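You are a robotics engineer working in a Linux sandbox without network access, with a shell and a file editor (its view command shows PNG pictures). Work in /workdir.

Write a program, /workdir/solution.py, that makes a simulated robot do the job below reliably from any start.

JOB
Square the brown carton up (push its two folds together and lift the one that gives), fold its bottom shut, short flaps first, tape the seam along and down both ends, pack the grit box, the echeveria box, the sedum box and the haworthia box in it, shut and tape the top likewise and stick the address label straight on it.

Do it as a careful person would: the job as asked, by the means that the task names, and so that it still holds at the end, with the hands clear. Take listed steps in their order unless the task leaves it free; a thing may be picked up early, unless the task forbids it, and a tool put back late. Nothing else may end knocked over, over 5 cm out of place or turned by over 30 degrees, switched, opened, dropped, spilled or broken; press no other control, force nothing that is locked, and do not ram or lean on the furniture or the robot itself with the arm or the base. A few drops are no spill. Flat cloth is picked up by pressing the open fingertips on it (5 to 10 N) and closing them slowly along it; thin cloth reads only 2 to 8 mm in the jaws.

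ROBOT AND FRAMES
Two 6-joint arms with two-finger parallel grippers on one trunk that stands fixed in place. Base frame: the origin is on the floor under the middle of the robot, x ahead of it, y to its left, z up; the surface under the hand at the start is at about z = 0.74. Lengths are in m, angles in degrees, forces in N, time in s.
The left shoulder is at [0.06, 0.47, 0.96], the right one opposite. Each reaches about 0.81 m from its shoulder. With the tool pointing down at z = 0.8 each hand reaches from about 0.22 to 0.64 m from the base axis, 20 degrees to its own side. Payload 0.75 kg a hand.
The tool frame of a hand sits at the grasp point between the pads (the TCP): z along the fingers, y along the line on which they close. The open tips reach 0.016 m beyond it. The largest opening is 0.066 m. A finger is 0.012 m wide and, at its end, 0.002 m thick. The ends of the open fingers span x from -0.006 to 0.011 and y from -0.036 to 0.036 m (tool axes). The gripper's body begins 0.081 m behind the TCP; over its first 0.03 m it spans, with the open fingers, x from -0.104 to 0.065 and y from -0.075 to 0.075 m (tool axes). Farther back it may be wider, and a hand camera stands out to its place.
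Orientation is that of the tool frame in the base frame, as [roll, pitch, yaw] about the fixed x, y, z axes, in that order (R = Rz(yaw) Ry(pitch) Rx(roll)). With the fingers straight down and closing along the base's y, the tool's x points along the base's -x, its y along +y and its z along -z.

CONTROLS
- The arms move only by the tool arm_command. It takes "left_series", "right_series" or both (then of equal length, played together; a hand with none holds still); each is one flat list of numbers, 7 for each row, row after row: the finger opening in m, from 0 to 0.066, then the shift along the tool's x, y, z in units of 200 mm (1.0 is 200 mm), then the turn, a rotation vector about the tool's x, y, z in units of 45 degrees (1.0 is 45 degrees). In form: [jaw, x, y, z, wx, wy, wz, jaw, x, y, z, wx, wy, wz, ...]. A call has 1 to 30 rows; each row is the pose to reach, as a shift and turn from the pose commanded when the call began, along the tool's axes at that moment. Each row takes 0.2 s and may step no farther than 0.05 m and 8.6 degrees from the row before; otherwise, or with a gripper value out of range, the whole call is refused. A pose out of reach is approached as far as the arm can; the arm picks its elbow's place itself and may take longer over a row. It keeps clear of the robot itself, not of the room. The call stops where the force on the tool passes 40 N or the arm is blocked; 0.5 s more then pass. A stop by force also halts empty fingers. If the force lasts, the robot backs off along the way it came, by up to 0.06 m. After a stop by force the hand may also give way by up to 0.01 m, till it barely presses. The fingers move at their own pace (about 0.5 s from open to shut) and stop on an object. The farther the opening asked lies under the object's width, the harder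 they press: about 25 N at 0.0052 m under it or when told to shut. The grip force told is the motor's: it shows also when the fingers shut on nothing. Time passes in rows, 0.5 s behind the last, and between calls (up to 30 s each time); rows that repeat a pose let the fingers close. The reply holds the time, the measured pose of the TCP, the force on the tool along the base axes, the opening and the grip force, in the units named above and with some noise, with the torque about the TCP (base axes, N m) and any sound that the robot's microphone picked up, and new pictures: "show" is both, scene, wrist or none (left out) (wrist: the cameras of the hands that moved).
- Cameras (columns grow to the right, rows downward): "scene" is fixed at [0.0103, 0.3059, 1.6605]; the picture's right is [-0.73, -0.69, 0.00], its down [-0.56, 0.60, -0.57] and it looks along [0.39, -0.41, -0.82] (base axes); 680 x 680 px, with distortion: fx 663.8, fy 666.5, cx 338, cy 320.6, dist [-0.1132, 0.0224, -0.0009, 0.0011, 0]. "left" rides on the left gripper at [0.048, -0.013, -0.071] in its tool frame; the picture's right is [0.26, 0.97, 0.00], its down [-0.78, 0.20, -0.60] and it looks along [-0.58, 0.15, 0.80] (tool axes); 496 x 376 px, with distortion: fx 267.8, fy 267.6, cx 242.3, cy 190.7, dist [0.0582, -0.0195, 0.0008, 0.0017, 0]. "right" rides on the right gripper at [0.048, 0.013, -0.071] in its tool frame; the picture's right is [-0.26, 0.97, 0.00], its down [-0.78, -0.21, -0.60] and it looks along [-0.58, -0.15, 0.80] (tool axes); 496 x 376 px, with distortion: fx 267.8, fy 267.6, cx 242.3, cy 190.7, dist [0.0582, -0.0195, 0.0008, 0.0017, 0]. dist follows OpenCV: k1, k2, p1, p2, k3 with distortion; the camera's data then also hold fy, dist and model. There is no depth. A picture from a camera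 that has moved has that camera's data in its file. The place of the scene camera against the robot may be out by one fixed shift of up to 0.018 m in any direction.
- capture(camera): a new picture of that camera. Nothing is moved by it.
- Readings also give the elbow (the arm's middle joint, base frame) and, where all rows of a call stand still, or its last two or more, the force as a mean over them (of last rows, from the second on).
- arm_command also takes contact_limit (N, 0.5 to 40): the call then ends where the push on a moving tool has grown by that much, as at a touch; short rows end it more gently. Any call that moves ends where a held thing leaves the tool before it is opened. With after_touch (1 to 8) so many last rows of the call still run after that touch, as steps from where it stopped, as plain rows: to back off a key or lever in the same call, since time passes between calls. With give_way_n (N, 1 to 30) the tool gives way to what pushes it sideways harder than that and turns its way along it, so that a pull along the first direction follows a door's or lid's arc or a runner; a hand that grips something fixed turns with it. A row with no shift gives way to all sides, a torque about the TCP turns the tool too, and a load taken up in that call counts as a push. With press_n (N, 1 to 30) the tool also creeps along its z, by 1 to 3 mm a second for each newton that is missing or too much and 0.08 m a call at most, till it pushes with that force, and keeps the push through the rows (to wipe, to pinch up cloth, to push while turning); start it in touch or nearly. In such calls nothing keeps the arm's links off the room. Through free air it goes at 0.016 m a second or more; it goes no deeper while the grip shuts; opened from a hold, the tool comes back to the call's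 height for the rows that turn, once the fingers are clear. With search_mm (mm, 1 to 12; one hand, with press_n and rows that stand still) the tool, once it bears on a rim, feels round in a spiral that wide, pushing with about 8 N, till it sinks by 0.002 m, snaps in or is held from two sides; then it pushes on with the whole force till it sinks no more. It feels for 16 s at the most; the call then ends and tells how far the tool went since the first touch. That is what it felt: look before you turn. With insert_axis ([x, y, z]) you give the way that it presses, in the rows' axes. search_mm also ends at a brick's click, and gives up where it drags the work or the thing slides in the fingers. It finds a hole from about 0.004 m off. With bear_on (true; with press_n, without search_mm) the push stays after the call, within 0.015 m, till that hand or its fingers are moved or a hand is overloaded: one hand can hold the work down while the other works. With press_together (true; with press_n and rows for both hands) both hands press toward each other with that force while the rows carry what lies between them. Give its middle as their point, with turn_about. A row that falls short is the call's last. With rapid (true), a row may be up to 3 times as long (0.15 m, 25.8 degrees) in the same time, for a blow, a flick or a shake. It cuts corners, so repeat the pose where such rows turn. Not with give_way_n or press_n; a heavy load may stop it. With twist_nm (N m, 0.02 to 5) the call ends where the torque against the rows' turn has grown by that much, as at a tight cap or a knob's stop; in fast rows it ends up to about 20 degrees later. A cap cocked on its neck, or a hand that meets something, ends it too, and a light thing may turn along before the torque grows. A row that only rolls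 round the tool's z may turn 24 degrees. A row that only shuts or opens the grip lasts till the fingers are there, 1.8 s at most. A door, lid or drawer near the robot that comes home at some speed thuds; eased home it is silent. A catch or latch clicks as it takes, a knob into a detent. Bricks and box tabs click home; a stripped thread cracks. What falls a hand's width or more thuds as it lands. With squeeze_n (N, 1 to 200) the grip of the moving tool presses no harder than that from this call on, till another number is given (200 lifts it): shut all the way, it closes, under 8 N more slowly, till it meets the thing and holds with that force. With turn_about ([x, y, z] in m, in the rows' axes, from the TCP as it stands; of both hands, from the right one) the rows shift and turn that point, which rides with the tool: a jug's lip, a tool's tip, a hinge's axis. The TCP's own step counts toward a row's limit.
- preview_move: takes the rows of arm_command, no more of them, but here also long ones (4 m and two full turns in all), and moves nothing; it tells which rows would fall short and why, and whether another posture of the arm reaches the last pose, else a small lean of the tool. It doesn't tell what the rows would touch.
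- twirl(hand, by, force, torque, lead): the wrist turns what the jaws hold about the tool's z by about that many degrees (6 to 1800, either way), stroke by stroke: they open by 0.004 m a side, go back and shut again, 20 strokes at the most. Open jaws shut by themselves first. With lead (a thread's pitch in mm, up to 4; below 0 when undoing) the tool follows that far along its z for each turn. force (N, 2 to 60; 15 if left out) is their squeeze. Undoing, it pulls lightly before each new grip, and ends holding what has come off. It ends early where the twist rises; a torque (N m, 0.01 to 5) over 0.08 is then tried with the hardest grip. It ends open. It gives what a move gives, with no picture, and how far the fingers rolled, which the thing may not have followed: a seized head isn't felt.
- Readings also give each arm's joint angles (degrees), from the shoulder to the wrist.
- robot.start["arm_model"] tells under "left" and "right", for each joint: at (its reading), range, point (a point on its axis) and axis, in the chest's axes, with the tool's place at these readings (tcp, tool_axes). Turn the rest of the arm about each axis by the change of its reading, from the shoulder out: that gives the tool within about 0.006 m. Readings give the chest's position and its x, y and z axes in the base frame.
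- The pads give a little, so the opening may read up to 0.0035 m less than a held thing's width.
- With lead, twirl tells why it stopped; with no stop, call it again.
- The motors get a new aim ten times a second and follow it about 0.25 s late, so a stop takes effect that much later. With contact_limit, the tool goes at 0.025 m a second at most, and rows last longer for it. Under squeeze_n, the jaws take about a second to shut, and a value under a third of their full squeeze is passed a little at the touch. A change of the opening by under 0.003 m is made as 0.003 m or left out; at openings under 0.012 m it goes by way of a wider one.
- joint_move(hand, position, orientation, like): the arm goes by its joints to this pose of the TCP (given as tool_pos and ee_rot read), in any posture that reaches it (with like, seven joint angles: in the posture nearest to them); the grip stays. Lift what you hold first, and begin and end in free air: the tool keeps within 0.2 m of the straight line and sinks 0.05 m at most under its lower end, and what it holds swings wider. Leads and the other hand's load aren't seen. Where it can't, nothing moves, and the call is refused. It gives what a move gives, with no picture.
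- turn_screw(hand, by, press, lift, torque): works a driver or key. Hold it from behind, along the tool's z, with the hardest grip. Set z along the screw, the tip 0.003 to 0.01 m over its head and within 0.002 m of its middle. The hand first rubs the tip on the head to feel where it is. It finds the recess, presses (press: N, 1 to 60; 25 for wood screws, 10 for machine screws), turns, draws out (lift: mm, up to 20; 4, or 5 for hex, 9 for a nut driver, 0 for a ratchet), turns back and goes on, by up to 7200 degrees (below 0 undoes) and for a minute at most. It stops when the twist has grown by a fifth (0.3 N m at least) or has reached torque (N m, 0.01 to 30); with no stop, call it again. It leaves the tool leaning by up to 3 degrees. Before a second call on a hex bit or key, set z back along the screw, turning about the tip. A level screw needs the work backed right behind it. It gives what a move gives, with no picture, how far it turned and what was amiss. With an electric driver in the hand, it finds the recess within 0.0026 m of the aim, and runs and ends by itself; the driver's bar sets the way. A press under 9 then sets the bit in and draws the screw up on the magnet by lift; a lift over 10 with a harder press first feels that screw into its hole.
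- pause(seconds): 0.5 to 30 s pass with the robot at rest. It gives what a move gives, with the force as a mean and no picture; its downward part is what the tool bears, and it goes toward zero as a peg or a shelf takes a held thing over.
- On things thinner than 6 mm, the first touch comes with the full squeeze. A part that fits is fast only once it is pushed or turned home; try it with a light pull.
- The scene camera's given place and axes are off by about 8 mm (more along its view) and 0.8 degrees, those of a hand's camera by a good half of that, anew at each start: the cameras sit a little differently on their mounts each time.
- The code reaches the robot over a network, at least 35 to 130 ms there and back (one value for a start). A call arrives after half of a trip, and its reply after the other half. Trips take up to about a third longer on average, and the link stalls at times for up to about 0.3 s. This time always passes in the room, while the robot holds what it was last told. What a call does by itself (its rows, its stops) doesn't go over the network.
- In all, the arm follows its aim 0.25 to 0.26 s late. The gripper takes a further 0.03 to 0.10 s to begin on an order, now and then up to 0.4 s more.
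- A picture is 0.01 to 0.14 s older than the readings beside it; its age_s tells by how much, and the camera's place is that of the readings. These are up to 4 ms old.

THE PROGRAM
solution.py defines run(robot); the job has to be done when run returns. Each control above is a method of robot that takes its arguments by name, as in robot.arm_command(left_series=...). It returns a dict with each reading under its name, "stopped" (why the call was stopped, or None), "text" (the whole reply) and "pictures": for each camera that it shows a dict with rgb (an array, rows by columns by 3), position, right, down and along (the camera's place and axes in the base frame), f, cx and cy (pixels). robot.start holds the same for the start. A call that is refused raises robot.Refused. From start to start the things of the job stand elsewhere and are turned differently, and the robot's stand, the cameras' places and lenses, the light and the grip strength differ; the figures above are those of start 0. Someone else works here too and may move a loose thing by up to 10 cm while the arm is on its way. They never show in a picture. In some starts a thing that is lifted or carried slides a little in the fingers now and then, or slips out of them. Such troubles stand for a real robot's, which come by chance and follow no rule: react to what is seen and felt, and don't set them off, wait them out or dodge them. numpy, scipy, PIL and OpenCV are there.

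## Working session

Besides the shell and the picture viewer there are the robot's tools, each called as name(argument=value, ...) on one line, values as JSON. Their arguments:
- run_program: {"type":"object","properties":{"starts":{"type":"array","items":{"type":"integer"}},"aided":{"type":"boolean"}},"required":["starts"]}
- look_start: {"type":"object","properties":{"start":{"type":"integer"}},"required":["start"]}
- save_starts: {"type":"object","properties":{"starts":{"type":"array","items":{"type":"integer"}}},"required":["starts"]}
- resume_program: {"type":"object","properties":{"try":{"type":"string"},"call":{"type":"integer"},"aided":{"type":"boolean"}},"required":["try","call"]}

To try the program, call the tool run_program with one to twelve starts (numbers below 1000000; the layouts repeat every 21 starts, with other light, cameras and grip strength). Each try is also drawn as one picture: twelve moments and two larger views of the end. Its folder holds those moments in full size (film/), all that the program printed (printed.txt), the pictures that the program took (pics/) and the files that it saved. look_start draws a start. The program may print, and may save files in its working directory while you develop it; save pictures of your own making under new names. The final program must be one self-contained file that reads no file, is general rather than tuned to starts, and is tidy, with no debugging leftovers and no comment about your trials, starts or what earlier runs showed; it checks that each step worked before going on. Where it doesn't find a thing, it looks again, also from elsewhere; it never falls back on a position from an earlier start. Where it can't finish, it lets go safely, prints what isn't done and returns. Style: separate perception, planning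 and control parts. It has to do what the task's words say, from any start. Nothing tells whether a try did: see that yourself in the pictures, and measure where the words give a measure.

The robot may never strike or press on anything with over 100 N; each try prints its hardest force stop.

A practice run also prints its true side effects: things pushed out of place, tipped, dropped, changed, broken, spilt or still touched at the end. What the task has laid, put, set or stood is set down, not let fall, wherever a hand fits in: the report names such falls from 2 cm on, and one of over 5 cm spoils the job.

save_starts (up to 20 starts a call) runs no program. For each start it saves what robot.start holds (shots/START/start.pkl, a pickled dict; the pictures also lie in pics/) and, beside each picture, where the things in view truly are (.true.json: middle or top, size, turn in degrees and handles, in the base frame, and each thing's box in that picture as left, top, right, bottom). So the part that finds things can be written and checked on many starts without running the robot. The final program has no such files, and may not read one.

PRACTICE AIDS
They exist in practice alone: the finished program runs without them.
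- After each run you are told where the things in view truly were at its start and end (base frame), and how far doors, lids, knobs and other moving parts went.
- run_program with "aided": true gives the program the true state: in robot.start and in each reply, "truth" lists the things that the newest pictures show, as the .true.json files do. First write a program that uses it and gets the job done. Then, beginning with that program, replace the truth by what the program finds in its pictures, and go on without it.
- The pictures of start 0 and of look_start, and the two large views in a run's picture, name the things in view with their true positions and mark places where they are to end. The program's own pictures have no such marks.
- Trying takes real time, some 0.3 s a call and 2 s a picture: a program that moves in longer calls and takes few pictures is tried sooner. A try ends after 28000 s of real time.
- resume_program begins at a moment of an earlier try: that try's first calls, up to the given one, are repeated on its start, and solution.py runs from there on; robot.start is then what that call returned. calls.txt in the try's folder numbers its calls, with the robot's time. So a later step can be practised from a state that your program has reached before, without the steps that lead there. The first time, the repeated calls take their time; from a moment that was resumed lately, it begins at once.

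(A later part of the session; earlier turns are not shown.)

```bash
cd /workdir; cat src/3a_body.py src/3b_plans.py
```

```text
# ----------------------------------------------------------------------------
# Planning: the robot's shape, clearances and postures
# ----------------------------------------------------------------------------

def finger_points(jaw, side, depths=(0, 0.015, 0.035, 0.055, 0.075, 0.095)):
    """Points on the edges of one wedge-shaped finger, in the tool's axes."""
    return np.array([(0.0025 + sx * (0.006 + 0.305 * min(d, 0.075)),
                      side * (jaw / 2 + across), TIP - d)
                     for d in depths for sx in (-1, 1)
                     for across in (0.07 * d, 0.002 + 0.384 * min(d, 0.08))])


RAIL = grid_points((-0.035, 0.015), np.linspace(-0.072, 0.072, 7), (-0.081, -0.115))
HOUSING = np.array([(x, y, z) for x, z in ((-0.064, -0.113), (-0.083, -0.104), (-0.102, -0.095),
                                           (-0.118, -0.122), (-0.08, -0.145))
                    for y in (-0.022, 0, 0.022)])
LENS = grid_points((0.04, 0.066), (-0.024, 0.024), (-0.078, -0.1))


PLATFORM = Block(vec(-0.12, 0, 0.8), np.eye(3), vec(0.6, 1.24, 0.066))
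SHOULDER_LIFT = vec(0, 1, 0, 0, 0, 0)
SWEEP = np.radians(vec(0.55, 0.55, 0.45, 0.18, 0.22, 0.08))


@lru_cache
def gripper_points(jaw):
    return np.vstack([finger_points(jaw, -1), finger_points(jaw, 1), RAIL, HOUSING, LENS])


def body_spheres(hand, q, jaw, cargo=np.zeros((0, 3))):
    """Centres and radii of spheres that outline an arm, its gripper and what that holds."""
    tcp, R, elbow, wrist = forward(hand, q)
    hard = np.vstack([gripper_points(round(jaw, 3)), cargo])
    links = np.vstack([np.linspace(tcp - 0.135 * R[:, 2], wrist, 3),
                       np.linspace(wrist, elbow, 8)[1:],
                       np.linspace(elbow, SHOULDER[hand], 6)[1:-1]])
    return (np.vstack([tcp + hard @ R.T, links]),
            np.r_[np.zeros(len(hard)), np.full(len(links), 0.04)])


class Room:
    """What one arm has to keep clear of: blocks, the table and the spheres of the other arm."""

    def __init__(self, blocks, spheres=None):
        blocks = [PLATFORM, *blocks]
        self.centres = np.array([block.centre for block in blocks])[:, None]
        self.axes = np.array([block.R for block in blocks])
        self.halves = np.array([block.size for block in blocks])[:, None] / 2
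        self.spheres = spheres

    def gap(self, points, radii, table=True):
        d = np.abs((points - self.centres) @ self.axes) - self.halves
        gaps = (np.linalg.norm(np.maximum(d, 0), axis=-1) + np.minimum(d.max(-1), 0)).min(0)
        if table:
            gaps = np.minimum(gaps, points[:, 2] - TABLE)
        if self.spheres is not None:
            gaps = np.minimum(gaps, (cdist(points, self.spheres[0]) - self.spheres[1]).min(1) - 0.015)
        return float((gaps - radii).min())


def follow(hand, goals, first):
    """Joint angles along the goals, from those of the first; None if the arm cannot follow."""
    path = [first]
    for goal in goals[1:]:
        if path[-1] is None:
            return None
        path.append(inverse_near(hand, goal.p, goal.R, path[-1]))
    return None if path[-1] is None else np.array(path)


def ease(path):
    """How comfortable a joint path is: degrees left to the limits and to the straight wrist."""
    if path is None:
        return -math.inf
    return min(min(joint_margin(q) for q in path) - 5, np.abs(path[:, 4]).min() - 6)


def best_posture(hand, goals):
    """The first joint angles of the easier way to follow the goals, and its ease."""
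    paths = [follow(hand, densified(goals), inverse(hand, goals[0].p, goals[0].R, flipped))
             for flipped in (False, True)]
    path = max(paths, key=lambda path: min(ease(path), 20))
    return (None if path is None else path[0]), ease(path)


def merit(hand, way, room, spaced=False):
    """How well the arm follows the goals clear of the room: 1 at best, under 0 if it cannot.
    Goals that are `spaced` closely enough are checked without those between them."""
    best = -math.inf
    for flipped in (False, True):
        first = inverse(hand, way[0].p, way[0].R, flipped)
        if best < 1 and joint_margin(first) > 5:
            path = follow(hand, way if spaced else densified(way), first)
            if ease(path) > max(0, 10 * best):
                gap = min(room.gap(*body_spheres(hand, q, way[0].jaw)) for q in path)
                best = max(best, min(1, ease(path) / 10, (gap - 0.003) / 0.012))
    return best


def steps_between(a, b, shift, turn):
    return max(1, math.ceil(norm(b.p - a.p) / shift - 1e-6),
               math.ceil(norm(turn_of(a.R.T @ b.R)) / turn - 1e-6))


def between(a, b, count):
    """`count` evenly spaced goals from just after a up to b."""
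    turn = turn_of(a.R.T @ b.R)
    return [Goal(a.p + (b.p - a.p) * t, a.R @ turned(turn * t), b.jaw,
                 a.push + (b.push - a.push) * t, a.twist + (b.twist - a.twist) * t)
            for t in np.arange(1, count + 1) / count]


def densified(goals, shift=0.03, turn=10):
    out = [goals[0]]
    for a, b in zip(goals, goals[1:]):
        out += between(a, b, steps_between(a, b, shift, turn))
    return out


def find_way(start, end, gap, margin=0.025):
    """Joint angles that lead from start to end in straight legs, with `gap(q)` over the margin
    but for the ends; None if none are found. Two random trees grow toward each other."""
    ends = [(q, gap(q) - 0.002) for q in (start, end)]
    rng = np.random.default_rng(0)

    def is_free(a, b):
        for q in np.linspace(a, b, 2 + int(np.abs((b - a) * SWEEP).sum() / 0.02))[:0:-1]:
            if gap(q) < min(margin, *(g + 0.1 * np.abs((q - e) * SWEEP).sum() for e, g in ends)):
                return False
        return True

    def grow(tree, target):
        nodes = np.array([branch[-1] for branch in tree])
        branch = tree[int(np.abs((nodes - target) * SWEEP).sum(1).argmin())]
        for q in np.linspace(branch[-1], target,
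                             2 + int(np.abs((target - branch[-1]) * SWEEP).sum() / 0.12))[1:]:
            if not is_free(branch[-1], q):
                return branch, False
            branch = branch + [q]
            tree.append(branch)
        return branch, True

    if is_free(start, end):
        return [end]
    for first, last in sorted(itertools.product((0, 8, 16, 24), repeat=2), key=sum)[1:]:
        way = [start, start - first * SHOULDER_LIFT, end - last * SHOULDER_LIFT, end]
        if all(map(is_free, way, way[1:])):
            return [b for a, b in zip(way, way[1:]) if (a != b).any()]
    trees = [[[start]], [[end]]]
    for attempt in range(400):
        k = attempt % 2
        target = (start + (end - start) * rng.random() - 15 * SHOULDER_LIFT
                  + rng.normal(size=6) * vec(15, 20, 20, 20, 20, 20) * (1 + attempt / 150))
        mine, _ = grow(trees[k], np.clip(target, JOINT_LOW + 6, JOINT_HIGH - 6))
        other, met = grow(trees[1 - k], mine[-1])
        if met:
            way, legs = (mine + other[-2::-1])[::1 - 2 * k], []
            while len(way) > 1:
                way = way[next((i for i in range(len(way) - 1, 1, -1) if is_free(way[0], way[i])),
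                               1):]
                legs.append(way[0])
            return legs
    return None


def hide_robot(view, q, jaw):
    """Mark the pixels of a view that the arms cover."""
    covered = np.zeros(view.free.shape, np.uint8)

    def cover(points):
        local = (points - view.p) @ view.R.T
        shown = local[:, 2] > np.maximum(0.004, 0.62 * np.hypot(local[:, 0], local[:, 1]))
        if shown.sum() > 2:
            cv2.fillConvexPoly(covered, cv2.convexHull(view.project(points[shown]).astype(int)), 1)

    ball = unit(grid_points((-1, 0.01, 1), (-1, 0.01, 1), (-1, 0.01, 1)))
    for hand in HANDS:
        tcp, R, elbow, wrist = forward(hand, q[hand])
        parts = []
        for side in (-1, 1):
            edges = finger_points(jaw[hand], side, np.linspace(0, 0.095, 20)).reshape(-1, 4, 3)
            parts.append(np.linspace(edges[:, :, None], edges[:, None], 8).reshape(-1, 3))
        if hand != view.name:
            parts += [RAIL, HOUSING, LENS]
            for a, b, radius in ((tcp - 0.125 * R[:, 2], wrist, 0.045), (wrist, elbow, 0.045),
                                 (elbow, SHOULDER[hand], 0.055)):
                cover((np.linspace(a, b, 6)[:, None] + radius * ball).reshape(-1, 3))
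        for part in parts:
            cover(tcp + part @ R.T)
    view.free &= cv2.dilate(covered, np.ones((7, 7) if view.name == "scene" else (15, 15))) == 0
# ----------------------------------------------------------------------------
# Planning: the hands' ways through each step
# ----------------------------------------------------------------------------

SURVEY = {
    "left": [(50, 40, 60, -20, 110, 45), (50, 35, 65, -25, 45, 90), (50, 30, 85, -75, 25, 30),
             (70, -5, 115, -55, 65, -45), (75, 25, 95, -70, 90, -115), (35, 25, 65, -15, 95, -95),
             (-15, -20, 150, -110, -70, -155), (50, -15, 140, 0, 20, 90),
             (55, 35, 70, 140, -45, 95)],
    "right": [(65, 35, 55, -10, 90, 0), (60, 45, 55, -60, 85, 30), (35, 45, 65, 70, 60, 50),
              (60, 40, 55, 120, -75, 50), (25, -10, 145, 145, 20, -20), (-20, 15, 95, 75, 75, 0),
              (20, 5, 105, -15, 25, 5), (65, 0, 125, -125, 20, -70), (40, 40, 55, -145, -55, 140)]}
OVERVIEWS = [("right", 0.46, -0.22, 20, 60, 0.38), ("right", 0.5, -0.48, 45, 55, 0.36),
             ("right", 0.46, -0.55, -10, 65, 0.35), ("left", 0.46, -0.1, -45, 50, 0.42),
             ("left", 0.5, 0.14, -25, 65, 0.36), ("left", 0.38, 0.28, -15, 70, 0.36)]
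PARKED = {"left": vec(-5, -20, 105, 0, 85, -5), "right": vec(-5, -20, 105, 0, 85, -5)}
BOARD = Block(vec(0.87, -0.2, 0.87), np.eye(3), vec(0.32, 0.9, 0.3))
SQUARING_PLACE = Block(vec(0.43, -0.15, TABLE), rz(-90), np.zeros(3))
WORK_PLACE = Block(vec(0.405, -0.155, TABLE), rz(-48), np.zeros(3))
END = {"left": -1, "right": 1}


def viewpoint(target, azimuth, dip, distance):
    """A pose that shows the target to the hand's camera, beyond the fingertips."""
    R = aim(azimuth, 44 - dip)
    return Goal(target - distance * aim(azimuth, 90 - dip)[:, 2] - R @ vec(0.048, 0, -0.071), R)


def easiest(hand, ways):
    return max(ways, key=lambda way: best_posture(hand, way)[1])


def fold_stop(flat, force=0.0):
    """The left fingertips on the table, as a stop for the flat carton's left fold."""
    return tip_goal(flat.at(-0.119, 0, 0.001), aim(flat.yaw, 35, -90), 0.0,
                    0.8 * force * flat.R[:, 0] - 9 * UP)


def fold_pusher(flat, x, z, force, lean=8, down=0):
    return tip_goal(flat.at(x, 0, z), aim(flat.yaw + 180, lean, 90), 0.0,
                    -force * flat.R[:, 0] - down * UP)


def fold_lifter(flat, angle):
    """The right fingers leading the right fold round its arc, and the force that this takes."""
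    force = np.interp(angle, (6, 15, 25, 40, 55), (22, 16, 10, 5, 3))
    lean = np.interp(angle, (78, 90), (8, -24))
    low = np.interp(angle, (6, 60, 78), (0.003, 0.004, 0.022))
    overhang = 21 - lean
    return fold_pusher(flat, 0.114 + 0.147 * cos(angle) + low * sin(overhang),
                       0.002 + 0.147 * sin(angle) - low * cos(overhang), force, lean), force


def standing_ways(tube, place):
    """The ways into the lying carton's near mouth, and on to stand it with that mouth up.
    `tube` has its z out of that mouth and its y upward."""
    turn = wrap(place.yaw - tube.yaw)

    def pinch(tube, roll, jaw, back=0.0, tilt=0):
        return tip_goal(tube.at(0, WIDTH / 2, HEIGHT / 2 - 0.017 + back),
                        tube.R @ rx(-tilt) @ aim(0, 0, roll), jaw)

    def on_the_way(t, lift):
        moved = Block(tube.centre + (place.centre - tube.centre) * t,
                      rz(turn * t) @ tube.R @ rx(-90 * t), tube.size)
        moved.centre[2] += TABLE + lift - moved.corners()[:, 2].min()
        return moved

    def ways(roll):
        return ([pinch(tube, roll, 0.05, 0.105, 25).shifted(0.08 * UP),
                 pinch(tube, roll, 0.05, 0.105, 25), pinch(tube, roll, 0.05, 0.05, 15),
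                 pinch(tube, roll, 0.03, 0.02), pinch(tube, roll, 0.03)],
                [pinch(on_the_way(t, 0.015), roll, 0.0) for t in np.linspace(0, 1, 13)]
                + [pinch(on_the_way(1, 0), roll, 0.0)])

    enter, carry = max(map(ways, (0, 180)), key=lambda w: best_posture("right", w[0] + w[1])[1])
    down = carry[-1]
    leave = [Goal(down.p + UP * rise, turned(place.R[:, 1] * lean) @ down.R, 0.03)
             for rise, lean in ((0.02, 0), (0.105, 15))]
    return enter, carry, leave


def short_flap_way(rim, hand, most):
    """From outside a short flap, with it far into the carton, and back out."""
    end = END[hand]

    def at(angle, roll, away=0.0):
        reach = np.interp(angle, (0, 80), (0.062, 0.04))
        normal = rim.way(end * cos(angle), 0, sin(angle))
        point = rim.at(end * (0.1065 - reach * sin(angle)), 0, reach * cos(angle))
        return touch_goal(point + normal * (CARD + away), normal,
                          aim(rim.yaw + 90 + 90 * end, np.interp(angle, (45, 110), (35, 18)), roll),
                          0 if away else np.interp(angle, (0, 45), (0, 6)))

    def way(roll):
        return ([at(0, roll, 0.025).shifted(rim.way(0.04 * end, 0, 0.04)), at(0, roll, 0.025)]
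                + [at(angle, roll) for angle in np.linspace(0, most, 10)]
                + [at(75, roll, 0.01), at(60, roll, 0.02),
                   at(60, roll, 0.02).shifted(rim.way(0.06 * end, 0, 0.05))])

    return easiest(hand, map(way, (90, -90)))


def wedge_way(rim):
    """The open right fingers going down between the short flaps, to keep both under the rim."""
    def way(twist):
        down = touch_goal(rim.at(0, -0.032, -0.018), UP, aim(rim.yaw - 90 + twist, 0), 0, OPEN)
        return [down.shifted(0.115 * UP), down.shifted(0.04 * UP), down]

    return easiest("right", map(way, (-20, 20)))


def flap_pinch(rim, angle, jaw, back=0.0):
    """The left fingers round the far long flap's end, with that flap at the given angle."""
    R = rim.R @ rx(angle)
    goal = tip_goal(rim.at(0, WIDTH / 2 - CARD / 2, 0) + R @ vec(-0.088 - back, 0, 0.052),
                    R @ aim(0, 75), jaw)
    return goal if jaw else replace(goal, push=-3 * UP, twist=rim.way(min(angle / 130, 0.3), 0, 0))


def against(pinch, pusher):
    """The pinch, bracing the carton against the other hand's level push."""
    force = -pusher.push * vec(1, 1, 0)
    return replace(pinch, push=pinch.push + force,
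                   twist=pinch.twist + np.cross(pusher.tip - pinch.tip, force) * UP)


def near_flap_way(rim, start):
    """From outside the near long flap, with it down flat, and back out."""
    def at(angle, roll, away=0.0):
        reach = np.interp(angle, (-40, 0, 90), (0.055, 0.062, 0.05))
        normal = rim.way(0, -cos(angle), sin(angle))
        point = rim.at(np.interp(angle, (45, 80), (-0.035, 0.035)),
                       reach * sin(angle) - WIDTH / 2 + CARD, reach * cos(angle))
        return touch_goal(point + normal * (CARD + away), normal, aim(rim.yaw + 90, 25, roll),
                          0 if away else np.interp(angle - start, (0, 25), (0, 5)))

    outside = at(start, 90).shifted(rim.way(0, -0.04, 0))
    return ([outside.shifted(0.07 * UP), outside]
            + [at(angle, 90) for angle in np.linspace(start, 90, 2 + int((90 - start) / 12))]
            + [at(90, 90).shifted(rim.way(0.02, -0.03, 0.06))])


def seam_press_way(rim):
    """The open left fingers laying both long flaps flat, near the left end."""
    down = touch_goal(rim.at(-0.065, 0, CARD), UP, aim(rim.yaw, 45), 12, OPEN)
    return [down.shifted(rim.way(0, 0.02, 0.1)), down.shifted(rim.way(0, 0.02, 0.06)),
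            down.shifted(0.01 * UP, push=-4 * UP), down]


def steady_way(rim):
    """The left fingers bearing on the far long flap, clear of the gun's way."""
    down = touch_goal(rim.at(-0.05, 0.052, CARD), UP, aim(rim.yaw - 48, 55), 15)
    return [down.shifted(0.03 * UP), down.shifted(0.01 * UP), down]


def gun_grip(gun):
    return Goal(gun.at(-0.046, -0.017, -0.002), aim(gun.yaw, 48, 180), 0.045)


def gun_turns(gun):
    """Both ways round, from over the gun's place to holding it for taping."""
    return [[replace(gun_grip(gun), jaw=0.0).shifted(0.15 * UP)]
            + [Goal(vec(0.36, -0.48, 1.0), aim(gun.yaw, 0, roll), 0.0) for roll in (180, half, 0)]
            for half in (90, -90)]


def gun_goal(held, rim, x, z, pitch, push=(0, 0)):
    """The goal that puts the roller at x and z from the rim's middle. `held` is the roller's
    place and the gun's axes in the tool; a positive pitch leans the handle to the left end."""
    R = rim.R @ ry(-pitch) @ frame(vec(0, -1, 0), vec(1, 0, 0)) @ held.R.T
    return Goal(rim.at(x, 0, z) - R @ held.centre, R, 0.0, rim.way(push[0], 0, push[1]))


def gun_way(held, rim, *stations):
    """Goals through stations of (x, z, pitch, push along x, push along z)."""
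    stations = np.array([station + (0,) * (5 - len(station)) for station in stations], float)
    rows = [stations[0]]
    for a, b in zip(stations, stations[1:]):
        rows += list(np.linspace(a, b, 2 + int(abs(b[2] - a[2]) / 7))[1:])
    return [gun_goal(held, rim, *row[:3], row[3:]) for row in rows]


def turning_ways(rim, place):
    """The ways of both hands to clamp the carton's end walls, turn it over and set it down.
    The open left fingers roll it and the shut right ones are its pivot. The left ones hold
    only while they are nearly square to the wall, so it is first slid to where the wrist has room."""
    start, home = rim.at(0, 0, -0.06), place.at(0, 0, 0.063)
    aside, high, low = (place.at(0.065, 0, z) for z in (start[2] - TABLE, 0.18, 0.063))

    def clamp(centre, yaw, roll, lean, away=0.0):
        along = rz(yaw)[:, 0]
        reach, force = LENGTH / 2 + CARD + away, 0 if away else 9
        return (touch_goal(centre - reach * along, -along,
                           rz(yaw) @ ry(lean) @ rx(roll) @ aim(0, 90), force, OPEN),
                touch_goal(centre + reach * along, along, aim(yaw + 150, 55), force))

    steps = {"near": [clamp(start + 0.04 * UP, rim.yaw, -180, 45, 0.025),
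                      clamp(start, rim.yaw, -180, 40, 0.008)],
             "clamp": [clamp(start, rim.yaw, -180, 40)],
             "lift": [clamp(aside, place.yaw, -180, 30), clamp(aside, place.yaw, -180, 11),
                      clamp(high, place.yaw, -180, 0)],
             "roll": [clamp(high, place.yaw, roll, 0) for roll in range(-165, 1, 15)],
             "lower": [clamp(low + rise * UP, place.yaw, 0, lean)
                       for rise, lean in ((0.06, 6), (0.012, 11))],
             "down": [clamp(low - 0.002 * UP, place.yaw, 0, 11)],
             "slide": [clamp(centre - 0.002 * UP, place.yaw, 0, 35) for centre in (low, home)],
             "leave": [clamp(home, place.yaw, 0, 35, 0.008),
                       clamp(home + 0.06 * UP, place.yaw, 0, 40, 0.025)]}
    return {name: dict(zip(HANDS, map(list, zip(*pairs)))) for name, pairs in steps.items()}


def spreading_way(rim, hand):
    """From inside a long flap, with it outward and down, and back up."""
    side, most = -END[hand], 45 if hand == "left" else 72
    R = aim(rim.yaw + 5, 45, 30) if hand == "left" else aim(rim.yaw + 180, 20, -90)

    def at(angle, away=0.0):
        normal = rim.way(0, -side * cos(angle), sin(angle))
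        reach = np.interp(angle, (0, 60), (0.062, 0.052))
        point = rim.at(0.015, side * (WIDTH / 2 + reach * sin(angle)), reach * cos(angle))
        return touch_goal(point + normal * (CARD / 2 + away), normal, R,
                          0 if away else np.interp(angle, (0, 24), (0, 6)))

    return ([at(0, 0.016).shifted(0.05 * UP), at(0, 0.016)]
            + [at(angle) for angle in np.linspace(0, most, 7)]
            + [at(0.4 * most, 0.01), at(0.4 * most, 0.01).shifted(0.06 * UP)])


LABEL_SIDE, LABEL_BITE = 0.035, 0.013


def label_ways(label, rim, roll):
    """The left hand's ways to pinch the label's free end, peel it off, and lay it on a flap."""
    R = aim(label.yaw + 90, 76, roll)

    def at_feeder(back, rise, jaw):
        return tip_goal(label.at(0, LABEL_BITE - 0.05 - back, rise), R, jaw)

    def at_carton(back, rise, dip, jaw=0.0):
        return tip_goal(rim.at(LABEL_BITE - 0.05 - back, LABEL_SIDE, CARD + rise),
                        aim(rim.yaw, 90 - dip, roll), jaw)

    return {"enter": [at_feeder(0.05, 0.03, 0.035), at_feeder(0.03, 0.002, 0.035),
                      at_feeder(0, 0.001, 0.035)],
            "peel": [at_feeder(0.004, 0.015, 0.0), at_feeder(0.025, 0.045, 0.0),
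                     at_feeder(0.07, 0.11, 0.0)],
            "bring": [at_carton(0, 0.085, 8)],
            "lay": [at_carton(-0.002, 0.035, 8), at_carton(0, 0.007, 22)],
            "leave": [at_carton(0, 0.008, 24, 0.008), at_carton(0.03, 0.012, 24, 0.008),
                      at_carton(0.07, 0.06, 24, 0.008)]}


def label_press(rim, x, jaw, force=5.0, rise=0.0):
    """The right fingertips on the label."""
    return touch_goal(rim.at(x, LABEL_SIDE, CARD + rise), UP, aim(rim.yaw + 180, 25),
                      0 if rise else force, jaw)
```

```bash
cd /workdir; cat src/3c_boxes.py src/4_control.py
```

```text
# ----------------------------------------------------------------------------
# Planning: where and how the boxes are taken and put
# ----------------------------------------------------------------------------

@dataclass(frozen=True)
class Grasp:
    """The fingers across a box's width: how they are turned against its length, leaned along
    it and tilted across it, and how far they are from its middle."""
    turn: float
    lean: float
    tilt: float = 0.0
    offset: float = 0.0

    def way(self, box):
        axes = box.R @ rz(self.turn)
        R = axes @ rx(self.tilt) @ aim(0, self.lean)
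        down = tip_goal(box.centre + axes @ vec(self.offset, 0, 0.015 * sin(abs(self.tilt)) - 0.001),
                        R, OPEN)
        return [down.shifted(0.025 * UP - 0.05 * R[:, 2]), down]

    def span(self, size):
        """The opening that the box needs."""
        askew = abs(wrap(self.turn, 180))
        return (size[1] + 0.02 * sin(askew)) / cos(askew) + size[2] / 2 * sin(abs(self.tilt))

    def settled(self):
        """The grasp once the fingers have drawn the box partly square."""
        return replace(self, tilt=self.tilt / 2, turn=self.turn - wrap(self.turn, 180) / 2)

    def held(self, size):
        """The box in the tool's axes."""
        down = self.settled().way(Block(np.zeros(3), np.eye(3), size))[-1]
        return Block(-down.p @ down.R, down.R.T, size)


BOX_SQUEEZE, PACKING_LEAN = 10, -6
MOVING_GRASPS = {Grasp(flip + askew, lean, tilt, -shift * np.sign(lean)):
                 abs(lean) / 150 + abs(tilt) / 30 + abs(askew) / 35 + 12 * shift
                 for flip in (0, 180) for askew in (0, 12, -12, 24, -24) for tilt in (0, 12, -12)
                 for lean in (0, 10, 20, 30, 40, 50, 58, -10, -20, -30) for shift in (0.018, 0)}
PACKING_GRASPS = {Grasp(flip, PACKING_LEAN + more, 0, 0.011): abs(more) / 30
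                  for flip in (0, 180) for more in (0, -7, 7, -14, 14)}


def rated_grasps(hand, box, grasps, room):
    """The grasps that the hand can take, each with its merit less its cost, best first."""
    merits = {grasp: merit(hand, grasp.way(box), room, True) for grasp in grasps
              if grasp.span(box.size) < OPEN - 0.004}
    return sorted(((value - grasps[grasp], grasp) for grasp, value in merits.items() if value > 0),
                  key=lambda pair: -pair[0])


def free_spots(size, table, room, xs, ys, margin):
    """Places on the table where a box stands clear of the room."""
    spots = (Block(vec(x, y, TABLE + size[2] / 2), rz(yaw), size)
             for x, y, yaw in grid_points(xs, ys, range(0, 180, 15))
             if table.distance(vec(x, y, table.centre[2])) < -0.035)
    return [spot for spot in spots if room.gap(spot.lattice(), 0, table=False) > margin]


def handover_spots(size, table, room):
    """Places from which the right hand can pack a box, each with its merit."""
    rated = ((rated_grasps("right", spot, PACKING_GRASPS, room), spot)
             for spot in free_spots(size, table, room, np.arange(0.29, 0.5, 0.02),
                                    np.arange(0.01, 0.14, 0.02), 0.02))
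    return [(grasps[0][0], spot) for grasps, spot in rated if grasps]


def spare_spots(box, table, room):
    """Places to keep a box, rated by how near they are to it and to the left hand."""
    spots = free_spots(box.size, table, room, np.arange(0.29, 0.6, 0.03),
                       np.arange(0.02, 0.45, 0.03), 0.03)
    return [(-norm(spot.centre - box.centre) - 2 * max(0.5, norm(spot.centre - SHOULDER["left"])),
             spot) for spot in spots]


def best_transfer(box, spots, room):
    """The hand, grasp and place that best take a box to one of the rated spots; or None."""
    best, best_value = None, -math.inf
    spots = sorted(spots, key=lambda pair: -pair[0])
    for hand in HANDS:
        for value, grasp in rated_grasps(hand, box, MOVING_GRASPS, room)[:10]:
            for worth, spot in spots:
                if value + worth < best_value + 0.02:
                    break
                for place in (spot, replace(spot, R=spot.R @ rz(180))):
                    landing = merit(hand, grasp.settled().way(place), room, True)
                    total = value + worth + landing - 1 - abs(wrap(place.yaw - box.yaw)) / 900
                    if landing > 0 and total > best_value:
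                        best, best_value = (hand, grasp, place), total
    return best


def packing_way(rim, slot, held):
    """From over the carton down to one of its four places. The fingers widen toward the hand,
    so it tilts to the middle, with its camera's housing that way too."""
    end = (1, -1)[slot % 2]
    tilt, ys = (16, (0.012, 0.026, 0.036, 0.037)) if slot < 2 else (-4, (-0.02, -0.03, -0.03, -0.022))
    R = rim.R @ rx(tilt) @ aim(90 + 90 * end, PACKING_LEAN)
    floor = TABLE + CARD - (held.corners() @ R[2]).min() + R[2, 2] * TIP - rim.centre[2]
    return [tip_goal(rim.at(x * end, y, floor + rise), R, 0.0)
            for x, y, rise in zip((0.024, 0.034, 0.039, 0.039), ys, (0.188, 0.1, 0.03, 0))]
# ----------------------------------------------------------------------------
# Control
# ----------------------------------------------------------------------------

STIFFNESS = np.radians(vec(80, 215, 215, 55, 105, 26))
FRICTION_LAG = vec(0.2, 0.52, 0.35, 0.12, 0.11, 0.2)
SAG = vec(0, 0.17, 0.13, 0.7, 0.45, 0.9)
ROW_TIME = 0.2


def joint_torques(hand, q, force, point):
    axes, points = joint_axes(hand, q)
    return (axes * np.cross(point - points, force)).sum(1)


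def gravity_torques(hand, q):
    _, R, elbow, wrist = forward(hand, q)
    links = ((7.8, 0.3 * SHOULDER[hand] + 0.7 * elbow, 2), (7.2, 0.4 * elbow + 0.6 * wrist, 4),
             (7.8, wrist + R @ vec(-0.012, 0, 0.085), 6))
    return sum(joint_torques(hand, q, -weight * UP, centre) * (np.arange(6) < joints)
               for weight, centre, joints in links)


@dataclass
class Load:
    """What a hand holds, in the tool's axes."""
    weight: float = 0.0
    centre: np.ndarray = field(default_factory=lambda: np.zeros(3))
    point: np.ndarray = field(default_factory=lambda: vec(0, 0, TIP))      # where it pushes
    outline: np.ndarray = field(default_factory=lambda: np.zeros((0, 3)))


@dataclass
class ArmState:
    goal: Goal          # where the tool truly is to be
    q: np.ndarray       # the true joint angles for that
    sent: Goal          # the pose that the robot was last told
    drift: np.ndarray   # which way each joint last moved, from -1 to 1


class Arms:
    """Moves the arms to true poses, making up for offsets, sag, friction and softness."""

    def __init__(self, robot, calibration):
        self.robot, self.calibration = robot, calibration
        self.reading = dict(robot.start)
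        self.load = {hand: Load() for hand in HANDS}
        self.state = {}
        for hand in HANDS:
            self.state[hand] = ArmState(None, None, self.read_pose(hand, OPEN), np.zeros(6))
            self.rest_here(hand)

    def call(self, name, **arguments):
        reply = getattr(self.robot, name)(**arguments)
        self.reading.update(reply)
        return reply

    def read_joints(self, hand):
        return np.delete(np.array(self.reading[hand + "_joint angles"], float), 2)

    def read_pose(self, hand, jaw=None):
        R = Rotation.from_euler("xyz", self.reading[hand + "_ee_rot"], degrees=True).as_matrix()
        return Goal(np.array(self.reading[hand + "_tool_pos"], float), R, jaw)

    def joints(self, hand):
        return self.read_joints(hand) + self.calibration.offsets(hand)

    def pose(self, hand):
        """Where the tool truly is."""
        return Goal(*forward(hand, self.joints(hand))[:2], self.state[hand].sent.jaw)

    def goal(self, hand):
        return self.state[hand].goal

    def opening(self, hand):
        return self.reading[hand + "_grip_width"]

    def force(self, hand):
        return np.array(self.reading[hand + "_force"], float)

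    def rest_here(self, hand):
        self.state[hand].goal, self.state[hand].q = self.pose(hand), self.joints(hand)

    def view(self, name, picture=None):
        """A new picture, placed by the calibration and with the arms marked in it."""
        if picture is None:
            picture = self.call("capture", camera=name)["pictures"][name]
        view = View(name, picture, None if name == "scene" else self.read_joints(name))
        self.calibration.place(view)
        hide_robot(view, {h: self.joints(h) for h in HANDS}, {h: self.opening(h) for h in HANDS})
        return view

    def pause(self, seconds):
        self.call("pause", seconds=seconds)

    def order(self, hand, q, goal, drift):
        """The joint angles to ask for, so that the joints come to q."""
        tcp, R = forward(hand, q)[:2]
        load = self.load[hand]
        torque = (joint_torques(hand, q, goal.push, tcp + R @ load.point)
                  + joint_axes(hand, q)[0] @ goal.twist
                  + joint_torques(hand, q, load.weight * UP, tcp + R @ load.centre))
        return (q - self.calibration.offsets(hand) - SAG * gravity_torques(hand, q)
                + FRICTION_LAG * drift + torque / STIFFNESS)

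    def swing(self, hand, q):
        """Go to these joint angles through free air."""
        state = self.state[hand]
        drift = np.clip(state.drift + (q - state.q) / FRICTION_LAG, -1, 1)
        goal = Goal(*forward(hand, q)[:2], state.sent.jaw)
        asked = self.order(hand, q, goal, drift)
        p, R = forward(hand, asked)[:2]
        try:
            reply = self.call("joint_move", hand=hand, position=p.tolist(),
                              orientation=Rotation.from_matrix(R).as_euler("xyz", True).tolist(),
                              like=np.insert(asked, 2, 0).tolist())
        except self.robot.Refused:
            return False
        jaw = state.sent.jaw
        if reply["stopped"] or np.abs(self.joints(hand) - q).max() > 8:
            state.sent = self.read_pose(hand, jaw)
            self.rest_here(hand)
            return False
        self.state[hand] = ArmState(goal, q, Goal(p, R, jaw), drift)
        return True

    def spheres(self, hand, q=None):
        return body_spheres(hand, self.state[hand].q if q is None else q, self.opening(hand),
                            self.load[hand].outline)

    def travel(self, hand, q, blocks):
        """Go to these joint angles, round the blocks and the other arm."""
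        room = Room(blocks, self.spheres(OTHER[hand]))
        legs = find_way(self.state[hand].q, q, lambda q: room.gap(*self.spheres(hand, q)))
        if legs is None:
            raise Failure(f"the {hand} arm finds no free way")
        for leg in legs:
            start = self.state[hand].q
            for stop in np.linspace(start, leg, 2 + int(np.abs((leg - start) * SWEEP).sum() / 0.6))[1:]:
                if not self.swing(hand, stop):
                    raise Failure(f"the {hand} arm was stopped on its way")

    def move(self, speed=0.15, spin=35, hold=1, options=None, **ways):
        """Lead the hands through their goals, together; False if they were stopped."""
        ways = {hand: way if isinstance(way, list) else [way] for hand, way in ways.items()}
        goals = {hand: [self.goal(hand)] for hand in ways}
        for k in range(max(map(len, ways.values()))):
            legs = {hand: (goals[hand][-1], way[min(k, len(way) - 1)])
                    for hand, way in ways.items()}
            count = max(steps_between(a, b, speed * ROW_TIME, spin * ROW_TIME)
                        for a, b in legs.values())
            for hand, (a, b) in legs.items():
                goals[hand] += between(a, b if b.jaw is not None else replace(b, jaw=a.jaw), count)
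        states = {hand: self.states_for(hand, way[1:] + way[-1:] * hold)
                  for hand, way in goals.items()}
        rows = self.rows_for(states)
        size = math.ceil(len(rows) / math.ceil(len(rows) / 30))
        return all(self.play(rows[k:k + size], options or {}) for k in range(0, len(rows), size))

    def states_for(self, hand, goals):
        states = [self.state[hand]]
        for goal in goals:
            last = states[-1]
            q = inverse_near(hand, goal.p, goal.R, last.q)
            if joint_margin(q) < -4:
                raise Failure(f"the {hand} arm cannot reach {np.round(goal.p, 3)}")
            drift = np.clip(last.drift + (q - last.q) / FRICTION_LAG, -1, 1)
            asked = np.clip(self.order(hand, q, goal, drift), JOINT_LOW + 1, JOINT_HIGH - 1)
            states.append(ArmState(goal, q, Goal(*forward(hand, asked)[:2], goal.jaw), drift))
        return states

    @staticmethod
    def rows_for(states):
        """One state of each moving arm a row; steps that are too long are divided."""
        rows = []
        for k in range(1, len(next(iter(states.values())))):
            count = max(steps_between(s[k - 1].sent, s[k].sent, 0.047, 8.2)
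                        for s in states.values())
            parts = {hand: between(s[k - 1].sent, s[k].sent, count) for hand, s in states.items()}
            rows += [{hand: replace(states[hand][k], sent=parts[hand][i]) for hand in states}
                     for i in range(count)]
        return rows

    def play(self, rows, options):
        arguments = dict(options)
        for hand in rows[0]:
            start = self.state[hand].sent
            arguments[hand + "_series"] = [
                float(value) for sent in (row[hand].sent for row in rows)
                for value in (sent.jaw, *((sent.p - start.p) @ start.R / 0.2),
                              *(turn_of(start.R.T @ sent.R) / 45))]
        reply = self.call("arm_command", **arguments)
        finished = not reply["stopped"] and not any("out of reach" in key for key in reply)
        for hand in rows[0]:
            way = [self.state[hand].sent] + [row[hand].sent for row in rows]
            self.state[hand] = rows[-1][hand]
            if not finished:
                here = self.read_pose(hand, way[-1].jaw)
                if "row's line" in (reply["stopped"] or ""):
                    here = replace(min(densified(way, 0.0005, 0.2),
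                                       key=lambda sent: norm(sent.p - here.p)), jaw=here.jaw)
                self.state[hand].sent = here
                self.rest_here(hand)
        return finished

    def give(self, hand, direction):
        """How far the fingertips yield for each newton along a direction."""
        state = self.state[hand]
        levers = joint_torques(hand, state.q, direction, state.goal.tip)
        return math.radians(levers @ (levers / STIFFNESS))

    def lag(self, hand):
        return self.goal(hand).tip - self.pose(hand).tip

    def lead(self, most, speed=0.05, **ways):
        """Go from goal to goal, pushing harder or less hard, by up to `most`, as the lag shows."""
        extra = dict.fromkeys(ways, 0.0)
        for goals in zip(*ways.values()):
            pushing = {hand: unit(goal.push) for hand, goal in zip(ways, goals) if goal.push.any()}
            self.move(speed, hold=0, **{
                hand: replace(goal, push=goal.push + extra[hand] * pushing.get(hand, 0))
                for hand, goal in zip(ways, goals)})
            for hand, along in pushing.items():
                more = 0.7 * (self.lag(hand) @ along) / self.give(hand, along)
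                extra[hand] = np.clip(extra[hand] + np.clip(more, -2, 3), -3, most)

    def easiest(self, hand, ways):
        """The way that the arm follows best from its present posture."""
        state = self.state[hand]
        return max(ways, key=lambda way: ease(follow(hand, densified([state.goal] + way), state.q)))

    def shift(self, hand, shift, **how):
        return self.move(**{hand: self.goal(hand).shifted(shift)}, **how)

    def grip(self, hand, jaw, squeeze=200, rows=3):
        self.move(**{hand: replace(self.goal(hand), jaw=jaw)}, hold=rows,
                  options={"squeeze_n": squeeze})
        return self.opening(hand)
```

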